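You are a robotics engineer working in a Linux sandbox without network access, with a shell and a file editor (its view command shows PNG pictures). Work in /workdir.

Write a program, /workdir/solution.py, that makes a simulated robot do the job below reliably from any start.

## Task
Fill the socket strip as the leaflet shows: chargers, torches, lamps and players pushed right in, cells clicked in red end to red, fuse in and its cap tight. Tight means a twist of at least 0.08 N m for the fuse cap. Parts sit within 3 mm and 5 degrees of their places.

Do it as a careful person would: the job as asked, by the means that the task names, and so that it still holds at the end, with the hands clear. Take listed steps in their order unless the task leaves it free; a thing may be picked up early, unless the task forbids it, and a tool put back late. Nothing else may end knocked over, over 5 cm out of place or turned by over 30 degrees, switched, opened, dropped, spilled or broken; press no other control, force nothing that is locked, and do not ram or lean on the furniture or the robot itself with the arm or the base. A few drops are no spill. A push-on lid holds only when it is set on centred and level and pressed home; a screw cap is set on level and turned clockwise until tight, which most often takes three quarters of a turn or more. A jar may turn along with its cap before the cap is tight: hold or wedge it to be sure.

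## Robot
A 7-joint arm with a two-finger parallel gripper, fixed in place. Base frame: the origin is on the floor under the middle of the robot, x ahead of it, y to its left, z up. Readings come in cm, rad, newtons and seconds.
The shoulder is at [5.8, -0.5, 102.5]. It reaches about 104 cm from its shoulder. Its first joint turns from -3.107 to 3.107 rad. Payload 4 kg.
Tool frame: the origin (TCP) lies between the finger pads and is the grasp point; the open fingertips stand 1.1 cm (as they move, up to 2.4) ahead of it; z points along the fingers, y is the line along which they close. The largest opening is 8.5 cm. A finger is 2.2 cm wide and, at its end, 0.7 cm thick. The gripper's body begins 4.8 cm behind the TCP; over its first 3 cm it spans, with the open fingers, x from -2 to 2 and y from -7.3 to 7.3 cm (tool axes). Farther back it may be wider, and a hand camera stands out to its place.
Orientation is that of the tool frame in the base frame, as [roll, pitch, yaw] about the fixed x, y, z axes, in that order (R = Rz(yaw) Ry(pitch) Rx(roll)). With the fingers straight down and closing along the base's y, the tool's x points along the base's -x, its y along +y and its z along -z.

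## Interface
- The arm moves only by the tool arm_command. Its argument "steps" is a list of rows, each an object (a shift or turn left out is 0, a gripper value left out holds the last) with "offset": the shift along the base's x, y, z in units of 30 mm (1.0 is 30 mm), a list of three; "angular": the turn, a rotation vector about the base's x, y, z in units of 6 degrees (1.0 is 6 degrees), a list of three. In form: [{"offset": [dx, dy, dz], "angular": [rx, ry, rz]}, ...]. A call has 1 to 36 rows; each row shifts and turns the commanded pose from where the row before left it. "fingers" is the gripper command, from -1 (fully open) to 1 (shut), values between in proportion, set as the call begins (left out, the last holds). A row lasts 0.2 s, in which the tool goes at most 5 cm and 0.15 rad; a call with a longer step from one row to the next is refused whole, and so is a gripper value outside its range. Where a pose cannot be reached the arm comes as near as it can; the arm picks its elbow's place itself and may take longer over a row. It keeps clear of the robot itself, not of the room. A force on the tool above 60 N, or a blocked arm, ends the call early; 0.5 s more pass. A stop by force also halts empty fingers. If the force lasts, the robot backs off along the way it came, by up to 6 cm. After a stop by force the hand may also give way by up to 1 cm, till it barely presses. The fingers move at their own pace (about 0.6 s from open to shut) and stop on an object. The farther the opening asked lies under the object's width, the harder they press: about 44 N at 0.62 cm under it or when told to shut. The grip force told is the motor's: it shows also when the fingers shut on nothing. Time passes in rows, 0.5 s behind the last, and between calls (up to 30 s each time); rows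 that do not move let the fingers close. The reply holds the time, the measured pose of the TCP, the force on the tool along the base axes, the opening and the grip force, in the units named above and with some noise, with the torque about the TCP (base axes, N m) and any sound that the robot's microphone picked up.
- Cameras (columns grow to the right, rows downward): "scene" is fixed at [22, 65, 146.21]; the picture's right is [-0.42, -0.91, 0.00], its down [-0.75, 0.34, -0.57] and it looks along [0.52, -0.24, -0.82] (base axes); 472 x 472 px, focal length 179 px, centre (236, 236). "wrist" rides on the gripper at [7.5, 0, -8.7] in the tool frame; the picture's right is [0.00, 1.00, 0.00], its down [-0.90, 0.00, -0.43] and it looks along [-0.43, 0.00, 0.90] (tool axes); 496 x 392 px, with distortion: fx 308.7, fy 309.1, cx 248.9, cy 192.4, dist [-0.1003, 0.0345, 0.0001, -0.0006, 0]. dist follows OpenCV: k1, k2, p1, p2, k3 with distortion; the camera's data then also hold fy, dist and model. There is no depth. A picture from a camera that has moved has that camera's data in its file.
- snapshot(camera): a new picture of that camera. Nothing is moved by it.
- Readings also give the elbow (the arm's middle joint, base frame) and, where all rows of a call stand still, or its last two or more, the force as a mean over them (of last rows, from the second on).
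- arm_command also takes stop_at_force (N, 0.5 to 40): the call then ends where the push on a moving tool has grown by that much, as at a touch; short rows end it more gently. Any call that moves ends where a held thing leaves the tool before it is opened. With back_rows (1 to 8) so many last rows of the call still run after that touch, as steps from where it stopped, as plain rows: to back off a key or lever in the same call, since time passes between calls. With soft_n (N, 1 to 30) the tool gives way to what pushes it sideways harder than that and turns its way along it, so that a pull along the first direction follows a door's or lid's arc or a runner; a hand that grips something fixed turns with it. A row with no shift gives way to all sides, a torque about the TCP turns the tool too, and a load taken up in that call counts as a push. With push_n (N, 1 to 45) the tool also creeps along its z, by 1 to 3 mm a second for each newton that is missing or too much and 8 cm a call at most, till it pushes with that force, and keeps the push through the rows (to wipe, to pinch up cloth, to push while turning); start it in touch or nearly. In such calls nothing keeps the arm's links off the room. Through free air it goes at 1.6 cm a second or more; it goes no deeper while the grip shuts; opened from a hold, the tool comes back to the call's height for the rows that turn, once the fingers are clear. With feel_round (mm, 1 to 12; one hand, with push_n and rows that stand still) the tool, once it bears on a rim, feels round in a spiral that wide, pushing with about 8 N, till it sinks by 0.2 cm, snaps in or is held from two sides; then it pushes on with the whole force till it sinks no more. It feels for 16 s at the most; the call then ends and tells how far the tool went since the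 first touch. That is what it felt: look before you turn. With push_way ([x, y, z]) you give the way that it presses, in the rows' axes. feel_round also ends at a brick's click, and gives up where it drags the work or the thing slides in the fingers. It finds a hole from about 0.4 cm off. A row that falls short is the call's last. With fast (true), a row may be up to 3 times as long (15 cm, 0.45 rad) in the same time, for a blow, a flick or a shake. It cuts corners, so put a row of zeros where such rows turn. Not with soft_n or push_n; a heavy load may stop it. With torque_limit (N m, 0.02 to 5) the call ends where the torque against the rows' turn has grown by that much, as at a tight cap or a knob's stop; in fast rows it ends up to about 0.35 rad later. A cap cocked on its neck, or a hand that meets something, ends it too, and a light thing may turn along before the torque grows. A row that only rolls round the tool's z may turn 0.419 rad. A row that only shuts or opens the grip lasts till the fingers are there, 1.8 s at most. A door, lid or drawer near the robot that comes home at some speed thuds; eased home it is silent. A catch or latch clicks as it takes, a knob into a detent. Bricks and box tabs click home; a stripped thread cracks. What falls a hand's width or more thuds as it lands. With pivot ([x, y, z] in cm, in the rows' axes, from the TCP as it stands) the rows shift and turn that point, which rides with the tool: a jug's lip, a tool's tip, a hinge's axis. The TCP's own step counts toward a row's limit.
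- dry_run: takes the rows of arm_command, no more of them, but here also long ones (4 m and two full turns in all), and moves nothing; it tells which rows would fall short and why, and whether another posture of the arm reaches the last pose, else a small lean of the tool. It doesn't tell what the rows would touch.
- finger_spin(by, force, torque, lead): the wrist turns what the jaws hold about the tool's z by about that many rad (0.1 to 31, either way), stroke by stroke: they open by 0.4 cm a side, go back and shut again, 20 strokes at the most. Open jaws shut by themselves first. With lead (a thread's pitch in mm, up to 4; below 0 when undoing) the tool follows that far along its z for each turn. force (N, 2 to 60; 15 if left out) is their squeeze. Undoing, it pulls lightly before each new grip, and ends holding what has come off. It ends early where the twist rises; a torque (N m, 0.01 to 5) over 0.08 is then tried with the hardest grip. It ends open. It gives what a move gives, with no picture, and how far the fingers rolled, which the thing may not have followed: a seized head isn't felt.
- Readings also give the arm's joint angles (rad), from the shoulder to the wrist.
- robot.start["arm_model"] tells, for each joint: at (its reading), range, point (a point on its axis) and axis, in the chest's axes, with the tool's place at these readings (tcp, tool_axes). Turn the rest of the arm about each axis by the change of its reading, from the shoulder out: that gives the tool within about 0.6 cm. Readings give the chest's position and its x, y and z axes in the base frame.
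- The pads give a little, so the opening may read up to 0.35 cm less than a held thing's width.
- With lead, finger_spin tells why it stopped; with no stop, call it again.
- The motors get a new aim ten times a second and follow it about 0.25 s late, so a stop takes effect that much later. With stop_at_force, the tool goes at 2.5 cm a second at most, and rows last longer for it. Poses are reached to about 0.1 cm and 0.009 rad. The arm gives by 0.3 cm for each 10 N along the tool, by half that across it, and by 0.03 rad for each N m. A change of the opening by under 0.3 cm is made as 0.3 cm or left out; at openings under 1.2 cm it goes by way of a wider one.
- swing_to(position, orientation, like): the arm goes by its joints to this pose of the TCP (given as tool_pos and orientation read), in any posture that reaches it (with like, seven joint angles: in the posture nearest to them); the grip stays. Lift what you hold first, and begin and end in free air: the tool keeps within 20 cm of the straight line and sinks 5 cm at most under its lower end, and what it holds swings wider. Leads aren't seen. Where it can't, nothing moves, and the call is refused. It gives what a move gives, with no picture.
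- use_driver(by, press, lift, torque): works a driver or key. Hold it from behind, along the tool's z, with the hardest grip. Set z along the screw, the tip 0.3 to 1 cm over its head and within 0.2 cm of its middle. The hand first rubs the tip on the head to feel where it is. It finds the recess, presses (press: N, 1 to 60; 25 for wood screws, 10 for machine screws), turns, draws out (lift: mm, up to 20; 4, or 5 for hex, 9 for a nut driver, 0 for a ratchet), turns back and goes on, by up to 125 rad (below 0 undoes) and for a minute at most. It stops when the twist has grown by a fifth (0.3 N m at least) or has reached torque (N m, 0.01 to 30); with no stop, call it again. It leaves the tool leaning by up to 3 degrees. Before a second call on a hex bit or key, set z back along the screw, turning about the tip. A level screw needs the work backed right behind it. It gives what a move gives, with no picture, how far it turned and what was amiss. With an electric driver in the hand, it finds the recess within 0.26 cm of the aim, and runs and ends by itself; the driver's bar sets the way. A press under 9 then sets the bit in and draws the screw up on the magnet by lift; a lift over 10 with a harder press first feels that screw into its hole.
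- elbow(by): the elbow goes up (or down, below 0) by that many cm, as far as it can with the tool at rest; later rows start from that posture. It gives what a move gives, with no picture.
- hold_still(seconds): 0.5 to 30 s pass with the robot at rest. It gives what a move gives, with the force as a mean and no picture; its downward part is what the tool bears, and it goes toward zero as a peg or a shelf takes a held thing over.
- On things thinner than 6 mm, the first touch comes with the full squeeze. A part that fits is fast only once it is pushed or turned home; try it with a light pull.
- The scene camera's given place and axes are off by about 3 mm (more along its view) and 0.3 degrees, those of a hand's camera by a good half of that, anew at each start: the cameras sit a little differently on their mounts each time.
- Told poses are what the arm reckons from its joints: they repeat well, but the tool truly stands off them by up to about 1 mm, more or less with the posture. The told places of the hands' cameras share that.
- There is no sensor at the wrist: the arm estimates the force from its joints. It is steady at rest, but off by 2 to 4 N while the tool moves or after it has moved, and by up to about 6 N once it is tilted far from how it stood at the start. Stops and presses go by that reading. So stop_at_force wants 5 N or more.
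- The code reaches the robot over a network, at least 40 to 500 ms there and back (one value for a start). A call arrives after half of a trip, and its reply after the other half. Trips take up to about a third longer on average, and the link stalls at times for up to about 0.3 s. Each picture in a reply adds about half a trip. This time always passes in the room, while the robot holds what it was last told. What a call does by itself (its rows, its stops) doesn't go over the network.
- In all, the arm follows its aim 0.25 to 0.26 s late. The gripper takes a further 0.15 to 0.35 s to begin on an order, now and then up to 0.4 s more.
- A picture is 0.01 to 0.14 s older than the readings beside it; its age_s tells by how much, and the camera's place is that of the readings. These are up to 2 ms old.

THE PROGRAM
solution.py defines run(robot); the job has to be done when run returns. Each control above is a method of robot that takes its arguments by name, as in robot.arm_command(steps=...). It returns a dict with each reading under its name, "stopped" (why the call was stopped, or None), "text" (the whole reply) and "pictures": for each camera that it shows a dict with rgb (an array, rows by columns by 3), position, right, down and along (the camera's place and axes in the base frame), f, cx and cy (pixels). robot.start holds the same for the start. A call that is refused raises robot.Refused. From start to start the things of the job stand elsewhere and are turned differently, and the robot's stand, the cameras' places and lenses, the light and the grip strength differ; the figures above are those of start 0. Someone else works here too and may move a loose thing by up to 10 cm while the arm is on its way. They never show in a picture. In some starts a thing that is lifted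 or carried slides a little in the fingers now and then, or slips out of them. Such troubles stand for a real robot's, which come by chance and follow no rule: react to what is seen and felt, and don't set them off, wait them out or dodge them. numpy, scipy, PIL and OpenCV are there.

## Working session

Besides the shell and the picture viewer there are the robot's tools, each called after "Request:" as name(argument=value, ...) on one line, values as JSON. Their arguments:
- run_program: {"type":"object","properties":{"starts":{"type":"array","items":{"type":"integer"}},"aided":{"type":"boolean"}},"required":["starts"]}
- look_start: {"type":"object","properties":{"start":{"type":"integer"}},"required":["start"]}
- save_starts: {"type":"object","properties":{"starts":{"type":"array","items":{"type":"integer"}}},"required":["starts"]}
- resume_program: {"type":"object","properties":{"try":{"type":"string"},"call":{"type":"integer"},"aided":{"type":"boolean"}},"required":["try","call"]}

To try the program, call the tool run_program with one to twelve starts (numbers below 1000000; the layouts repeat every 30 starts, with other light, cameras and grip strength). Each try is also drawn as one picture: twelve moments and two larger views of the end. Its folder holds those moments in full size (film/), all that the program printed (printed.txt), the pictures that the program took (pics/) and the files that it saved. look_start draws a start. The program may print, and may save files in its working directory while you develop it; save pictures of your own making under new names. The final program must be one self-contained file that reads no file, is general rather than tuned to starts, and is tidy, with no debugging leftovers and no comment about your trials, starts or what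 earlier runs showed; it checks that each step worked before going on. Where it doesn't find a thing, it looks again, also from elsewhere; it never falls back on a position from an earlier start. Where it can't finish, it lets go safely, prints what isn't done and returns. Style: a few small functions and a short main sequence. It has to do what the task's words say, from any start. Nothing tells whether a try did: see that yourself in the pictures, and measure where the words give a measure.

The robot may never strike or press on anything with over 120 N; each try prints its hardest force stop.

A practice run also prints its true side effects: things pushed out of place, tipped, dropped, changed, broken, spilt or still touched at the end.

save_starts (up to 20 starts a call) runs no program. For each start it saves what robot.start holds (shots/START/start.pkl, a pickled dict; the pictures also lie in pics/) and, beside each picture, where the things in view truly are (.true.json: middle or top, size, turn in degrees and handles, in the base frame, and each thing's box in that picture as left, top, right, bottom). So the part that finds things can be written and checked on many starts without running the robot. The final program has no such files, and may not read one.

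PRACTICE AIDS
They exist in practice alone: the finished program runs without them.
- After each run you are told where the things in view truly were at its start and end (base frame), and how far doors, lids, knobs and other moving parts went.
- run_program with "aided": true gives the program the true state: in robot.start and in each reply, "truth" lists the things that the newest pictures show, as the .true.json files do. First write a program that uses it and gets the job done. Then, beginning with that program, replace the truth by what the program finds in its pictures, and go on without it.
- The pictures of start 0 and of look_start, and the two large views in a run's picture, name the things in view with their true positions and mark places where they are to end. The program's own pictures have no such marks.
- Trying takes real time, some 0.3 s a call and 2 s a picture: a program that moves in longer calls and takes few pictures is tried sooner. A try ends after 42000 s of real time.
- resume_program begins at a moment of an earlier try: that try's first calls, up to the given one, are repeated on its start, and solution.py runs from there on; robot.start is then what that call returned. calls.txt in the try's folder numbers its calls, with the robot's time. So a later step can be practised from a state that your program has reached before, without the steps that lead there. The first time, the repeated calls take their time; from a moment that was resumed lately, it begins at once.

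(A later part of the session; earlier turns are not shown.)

```bash
cd /workdir && ls && ls src dev
```

```text
dev
kin.py
pics
runs
shots
solution.py
src
start0
tab.py
dev:
ba0.py
cal5.npy
cams0.pkl
cams1.pkl
cams2.pkl
cams3.pkl
cams4.pkl
cams5.pkl
cams6.pkl
cams7.pkl
cams8.pkl
cams9.pkl
col0.py
col1.py
cols.pkl
dimfit.py
e1.py
e2.py
e3.py
e4.py
e5.py
e6.py
e7.py
e8.py
exp_survey.py
fit1.py
fit2.py
fit3.py
meas.py
mk.sh
mont.py
x0.py
x1.py

src:
a_geometry.py
b_things.py
c_vision.py
d_arm.py
```

```bash
cd /workdir && cat src/a_geometry.py src/b_things.py
```

```text
"""Fill a socket strip as its leaflet shows. Lengths are in cm; poses are 4x4 matrices."""
from functools import cached_property, lru_cache
from itertools import product

import cv2
import numpy as np
from scipy.spatial import ConvexHull
from scipy.spatial.transform import Rotation

# ---------------------------------------------------------------- geometry

X, Y, Z = np.eye(3)
DEG = np.pi / 180


def unit(v):
    return v / np.maximum(np.linalg.norm(v, axis=-1, keepdims=True), 1e-9)


def turn(vector):
    return Rotation.from_rotvec(vector).as_matrix()


def turn_vector(rotation):
    return Rotation.from_matrix(rotation).as_rotvec()


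def pose(position=(0, 0, 0), rotation=np.eye(3)):
    """One pose, or a stack of poses."""
    position, rotation = np.asarray(position, float), np.asarray(rotation)
    out = np.zeros(np.broadcast_shapes(position.shape[:-1], rotation.shape[:-2]) + (4, 4))
    out[..., :3, :3], out[..., :3, 3], out[..., 3, 3] = rotation, position, 1
    return out


def spun(axis, degrees):
    return pose(rotation=turn(np.multiply.outer(np.asarray(degrees) * DEG, axis)))


def inverse(p):
    return np.linalg.inv(p)


def apply(p, points):
    """The points moved by a pose, or by each pose of a stack."""
    points = np.asarray(points)
    return points @ np.swapaxes(p[..., :3, :3], -1, -2) + (p[..., :3, 3] if points.ndim == 1 else p[..., None, :3, 3])


def nudged(poses, centre, change):
    """The poses shifted by change[:3] and turned by change[3:] about their own point 'centre'."""
    rotation = turn(change[..., 3:].reshape(-1, 3)).reshape(change.shape[:-1] + (3, 3)) @ poses[..., :3, :3]
    return pose(poses[..., :3, 3] + (poses[..., :3, :3] - rotation) @ centre + change[..., :3], rotation)


def swing_angle(a, b):
    """The angle in degrees between the orientations of poses."""
    return np.degrees(np.arccos(np.clip(((a[..., :3, :3] * b[..., :3, :3]).sum((-1, -2)) - 1) / 2, -1, 1)))


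def raised(p, height):
    return pose(Z * height) @ p


def angle(a, b):
    return np.degrees(np.arccos(np.clip(unit(a) @ unit(b), -1, 1)))


def sphere(count):
    z = 1 - (2 * np.arange(count) + 1) / count
    around = np.arange(count) * np.pi * (3 - 5 ** 0.5)
    return np.column_stack([np.sqrt(1 - z * z) * np.cos(around), np.sqrt(1 - z * z) * np.sin(around), z])


def spread(weights, count):
    """Indices drawn evenly in proportion to the weights, and where in its share each draw fell."""
    ends = np.cumsum(weights)
    marks = (np.arange(count) + 0.5) / count * ends[-1]
    index = np.searchsorted(ends, marks)
    return index, (ends[index] - marks) / weights[index]


def box(x, y, size_x, size_y, z0, z1, rounding=0.0):
    signs = np.array(list(product((-1, 1), repeat=3)))
    half = np.array([size_x, size_y, z1 - z0]) / 2 - rounding
    steps = np.arange(4 if rounding else 1) * 30 * DEG
    octant = np.array([[np.cos(a) * np.cos(b), np.sin(a) * np.cos(b), np.sin(b)] for a in steps for b in steps])
    return (signs[:, None] * (half + rounding * octant)).reshape(-1, 3) + [x, y, (z0 + z1) / 2]


def rod(*rings, x=0.0, y=0.0):
    """A body of revolution through rings of (radius, height)."""
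    around = np.arange(20) * 18 * DEG
    return np.array([[x + r * np.cos(a), y + r * np.sin(a), z] for r, z in rings for a in around])


def mark(x, y, size_x, size_y, z):
    return box(x, y, size_x, size_y, z - 0.05, z + 0.005)


class Shape:
    """A thing made of convex solids, each given as (colour, corner points)."""

    def __init__(self, *solids):
        self.solids = solids
        self.hulls = [ConvexHull(points) for _, points in solids]
        planes = [np.unique(hull.equations.round(4), axis=0) for hull in self.hulls]
        self.planes = np.vstack(planes).astype(np.float32)
        self.first = np.cumsum([0] + [len(p) for p in planes[:-1]])
        self.corners = np.vstack([hull.points[hull.vertices] for hull in self.hulls])
        self.middle = (self.corners.min(0) + self.corners.max(0)) / 2
        self.radius = np.linalg.norm(self.corners - self.middle, axis=1).max()

    def distance(self, points):
        """How far the points lie outside the shape at least; negative inside."""
        heights = self.planes[:, :3] @ np.float32(points).T + self.planes[:, 3:]
        return np.maximum.reduceat(heights, self.first).min(0)

    def hides(self, points, eye):
        """Whether the shape stands between each point and the eye."""
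        start = self.planes[:, :3] @ np.float32(points).T + self.planes[:, 3:]
        end = self.planes[:, :3] @ np.float32(eye)[:, None] + self.planes[:, 3:]
        crossing = start / (start - end + np.float32(1e-9))
        enter = np.maximum.reduceat(np.where(start > 0, np.where(end > 0, 1, crossing), 0), self.first)
        leave = np.minimum.reduceat(np.where(end > 0, np.where(start > 0, 0, crossing), 1), self.first)
        return (enter < leave).any(0)

    @lru_cache(maxsize=None)
    def surface(self, spacing):
        """Points all over the outside, about this far apart."""
        rows = []
        for hull in self.hulls:
            for a, b, c in hull.points[hull.simplices]:
                count = int(1.4 * max(np.linalg.norm(side) for side in (b - a, c - a, c - b)) / spacing) + 1
                i, j = np.triu_indices(count + 1)
                rows.append(a + (np.outer(i, b - a) + np.outer(count - j, c - a)) / count)
        points = np.vstack([self.corners, *rows])
        points = points[np.unique(np.round(points / spacing), axis=0, return_index=True)[1]]
        return points[self.distance(points) > -0.02]

    @cached_property
    def edges(self):
        """Points along all edges: place, direction, the normals on both sides, the solid's number."""
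        rows = []
        for number, hull in enumerate(self.hulls):
            face, corner = np.nonzero(hull.neighbors > np.arange(len(hull.neighbors))[:, None])
            a, b = (hull.points[hull.simplices[face, (corner + k) % 3]] for k in (1, 2))
            left, right = hull.equations[face, :3], hull.equations[hull.neighbors[face, corner], :3]
            length = np.linalg.norm(b - a, axis=1) * ((left * right).sum(1) < 0.999)
            i, share = spread(length, int(length.sum() / np.clip(hull.area / 200, 0.15, 0.6)))
            rows.append((a[i] + (b - a)[i] * share[:, None], unit(b - a)[i], left[i], right[i], np.full(len(i), number)))
        columns = [np.concatenate(c) for c in zip(*rows)]
        outside = self.distance(columns[0] + 0.02 * unit(columns[2] + columns[3])) > 0
        return [c[outside] for c in columns]

    @cached_property
    def skin(self):
        """Points on the outer faces, denser on small solids: place, normal, the solid's number."""
        rng, rows = np.random.default_rng(0), []
        for number, hull in enumerate(self.hulls):
            corners = hull.points[hull.simplices]
            area = np.linalg.norm(np.cross(corners[:, 1] - corners[:, 0], corners[:, 2] - corners[:, 0]), axis=1)
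            i, _ = spread(area, int(20 * hull.area ** 0.6) + 10)
            shares = rng.dirichlet([1.5] * 3, len(i))
            rows.append(((corners[i] * shares[..., None]).sum(1), hull.equations[i, :3], np.full(len(i), number)))
        columns = [np.concatenate(c) for c in zip(*rows)]
        outside = self.distance(columns[0] + 0.002 * columns[1]) > 0
        return [c[outside] for c in columns]

    def outline(self, eye):
        """The edge points seen from the eye: place, direction, outward side, the solid's number."""
        points, along, left, right, number = self.edges
        sight = unit(eye - points)
        front_left, front_right = (sight * left).sum(1) > 0, (sight * right).sum(1) > 0
        sharp = (left * right).sum(1) < 0.5
        i = np.flatnonzero((front_left != front_right) | (front_left & sharp))
        bulge = unit(left[i] + right[i])
        seen = ~self.hides(points[i] + 0.02 * bulge, eye)
        i, bulge = i[seen], bulge[seen]
        side = unit(np.cross(along[i], sight[i]))
        side *= np.where((side * bulge).sum(1) < 0, -1, 1)[:, None]
        return points[i], along[i], side, number[i]

    def faces(self, eye):
        """The skin points seen from the eye: place, how squarely it is seen, the solid's number."""
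        points, normals, number = self.skin
        facing = (unit(eye - points) * normals).sum(1)
        i = np.flatnonzero(facing > 0.05)
        i = i[~self.hides(points[i] + 0.002 * normals[i], eye)]
        return points[i], facing[i], number[i]


# ---------------------------------------------------------------- the things of the job
# Bench frame: x along the strip from its fuse end, y away from the robot, z up from the table top.

STRIP_Y, STRIP_TOP = 9.5, 4.0
SOCKET_X = -13.43 + 8.2 * np.arange(5)
HOLDER_X, NECK_TOP = -22.33, 4.57
RAIL_TOP, TRAY_TOP, RACK_TOP, SHELF_Y = 3.0, 0.75, 1.6, -8.5
SLOT_X = -28.61 + 5.0 * np.arange(6)
CUP_X = 24.36
TABLE_FRONT, WALL_X = -16.5, -43.0
CHARGER_TOP, BAY_FLOOR, PLUG = 3.6, 2.75, 1.2
CHARGER_ORDER = ("black", "teal", "white", "purple", "grey")
PORTS = {"black": ("red", "green"), "white": ("blue", "yellow"), "grey": ("pink", "orange")}
PORT_X, BAY_Y = (-1.4, 1.4), (-1.5, 1.5)
PINS = ((1.18, 0.0, 0.8, 0.4, 2.3), (-1.04, 1.11, 0.4, 0.64, 1.8), (-1.04, -1.11, 0.4, 0.64, 1.8))


def pins():
    return [("brass", box(x, y, sx, sy, -length, 0)) for x, y, sx, sy, length in PINS]


def usb_charger(colour):
    marks = [("hole", mark(x, 0, 0.56, 1.35, CHARGER_TOP)) for x in PORT_X]
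    marks += [(c, mark(x, -1.56, 1.42, 0.74, CHARGER_TOP)) for x, c in zip(PORT_X, PORTS[colour])]
    return Shape((colour, box(0, 0, 5.2, 4.8, 0, CHARGER_TOP, 0.4)), *marks, *pins())


def cell_charger(colour):
    solids = [(colour, box(0, 0, 6.8, 5.2, 0, BAY_FLOOR, 0.25)), ("steel", mark(2.0, 0, 1.05, 0.22, BAY_FLOOR)),
              ("steel", mark(-2.0, 0, 0.85, 0.22, BAY_FLOOR))]
    for y in BAY_Y:
        solids += [(colour, box(x, y, 0.49, 1.55, BAY_FLOOR - 0.2, 3.98)) for x in (-2.81, 2.81)]
        solids += [(colour, box(x, y + side, 0.6, 0.28, BAY_FLOOR - 0.2, 3.53)) for x in (-1.9, 1.9) for side in (-0.9, 0.9)]
        solids += [("red", mark(2.81, y, 0.5, 1.56, 4.0))]
    return Shape(*solids, *pins())


def gadget(*solids):
    return Shape(*solids, ("steel", box(0, 0, 0.45, 1.2, -PLUG, 0)))


def torch(colour):
    return gadget((colour, box(0, 0, 1.15, 2.0, 0, 4.25, 0.2)), (colour, rod((0.72, 4.2), (1.03, 4.85), (1.05, 5.7))),
                  ("steel", rod((0.88, 5.65), (0.88, 5.705))))


def lamp(colour):
    return gadget((colour, box(0, 0, 1.2, 2.0, 0, 3.2, 0.2)), ("white", box(0, 0, 1.0, 1.8, 2.8, 6.9, 0.37)))


def player(colour):
    wheel = apply(pose([0, 0, 1.39]) @ spun(Y, 90), rod((0.7, -0.615), (0.7, 0.615)))
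    return gadget((colour, box(0, 0, 1.2, 2.5, 0, 5.3, 0.35)), ("hole", box(0, 0, 1.22, 1.6, 2.87, 4.7)), ("steel", wheel))


def strip():
    solids = [("white", box(1.96, STRIP_Y, 43.78, 6.4, -0.5, STRIP_TOP, 0.5)),
              ("white", box(-22.5, STRIP_Y, 5.15, 6.4, -0.5, 3.1, 0.5))]
    for colour, rings in (("black", ((1.2, 3.1), (1.2, 3.95))), ("brass", ((0.72, 3.9), (0.72, NECK_TOP))),
                          ("hole", ((0.345, 4.5), (0.345, NECK_TOP + 0.005)))):
        solids.append((colour, rod(*rings, x=HOLDER_X, y=STRIP_Y)))
    for x0, colour in zip(SOCKET_X, CHARGER_ORDER):
        solids += [("hole", mark(x0 + x, STRIP_Y + y, sx + 0.11, sy + 0.11, STRIP_TOP)) for x, y, sx, sy, _ in PINS]
        solids.append((colour, mark(x0, STRIP_Y - 2.25, 2.55, 0.83, STRIP_TOP)))
    return Shape(*solids)


def stands():
    solids = [box(0, 0, 52, 6, 0, 0.5), box(0, 2, 52, 0.66, 0.5, RAIL_TOP), box(0, -2, 52, 0.66, 0.5, RAIL_TOP),
              box(-15.95, SHELF_Y, 30.3, 4, 0, RACK_TOP), box(17.75, SHELF_Y, 24.6, 8, 0, TRAY_TOP),
              rod((0.9, TRAY_TOP), (0.9, 1.67), x=CUP_X, y=SHELF_Y)]
    solids += [box(x + end, SHELF_Y + y + side, 0.6, 0.4, TRAY_TOP, 1.6)
               for x, y, end, side in product((9.4, 17.85), (-2.2, 2.2), (-1.85, 1.85), (-0.85, 0.85))]
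    return Shape(*[("wood", points) for points in solids])


STRIP, STANDS = strip(), stands()
FUSE = Shape(("brown", rod((0.3, 0.5), (0.3, 2.0))), ("steel", rod((0.31, 0), (0.31, 0.5))),
             ("steel", rod((0.31, 2.0), (0.31, 2.5))))
CAP = Shape(("black", rod((1.32, 0), (1.3, 1.9), (1.12, 2.17))), ("hole", rod((0.8, -0.005), (0.8, 0.05))))
CELL = Shape(("white", rod((0.72, -2.42), (0.72, 1.2))), ("red", rod((0.72, 1.2), (0.72, 2.44))))
SHAPES = {"black": usb_charger("black"), "white": usb_charger("white"), "grey": usb_charger("grey"),
          "teal": cell_charger("teal"), "purple": cell_charger("purple"), "red": torch("red"), "yellow": torch("yellow"),
          "green": lamp("green"), "orange": lamp("orange"), "blue": player("blue"), "pink": player("pink")}


def finger_reach(width):
    """How far the fingertips stand ahead of the TCP."""
    return np.sqrt(32.5 - (width / 2 - 0.52) ** 2) - 3.25


@lru_cache(maxsize=None)
def fingers(width):
    tip, inner, solids = finger_reach(width), width / 2, []
    for side in (-1, 1):
        def link(half, *outline):
            return "black", np.array([[x, side * y, z] for x in (-half, half) for y, z in outline])
        solids += [link(1.1, (inner, tip), (inner + 0.68, tip), (inner, tip - 3.8), (inner + 0.68, tip - 3.8)),
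                   link(0.8, (inner + 0.6, tip - 0.7), (inner + 1.1, tip - 1.0), (inner + 1.5, tip - 3.8), (inner + 0.6, tip - 3.8)),
                   link(1.95, (inner + 0.2, tip - 4.2), (inner + 1.3, tip - 3.9), (inner + 3.1, tip - 5.4),
                        (max(inner + 3.1, 6.4), -7.5), (6.0, -9.5), (0.5, -9.5))]
    return Shape(*solids)


WRIST = Shape(("black", rod((3.8, -6.3), (3.9, -14.0))), ("white", rod((4.7, -14.0), (4.9, -36.0))),
              ("black", box(1.9, 0, 15.8, 3.8, -13.5, -7.6)), ("white", box(4.2, 0, 8.4, 9.4, -19.0, -13.5)))
```

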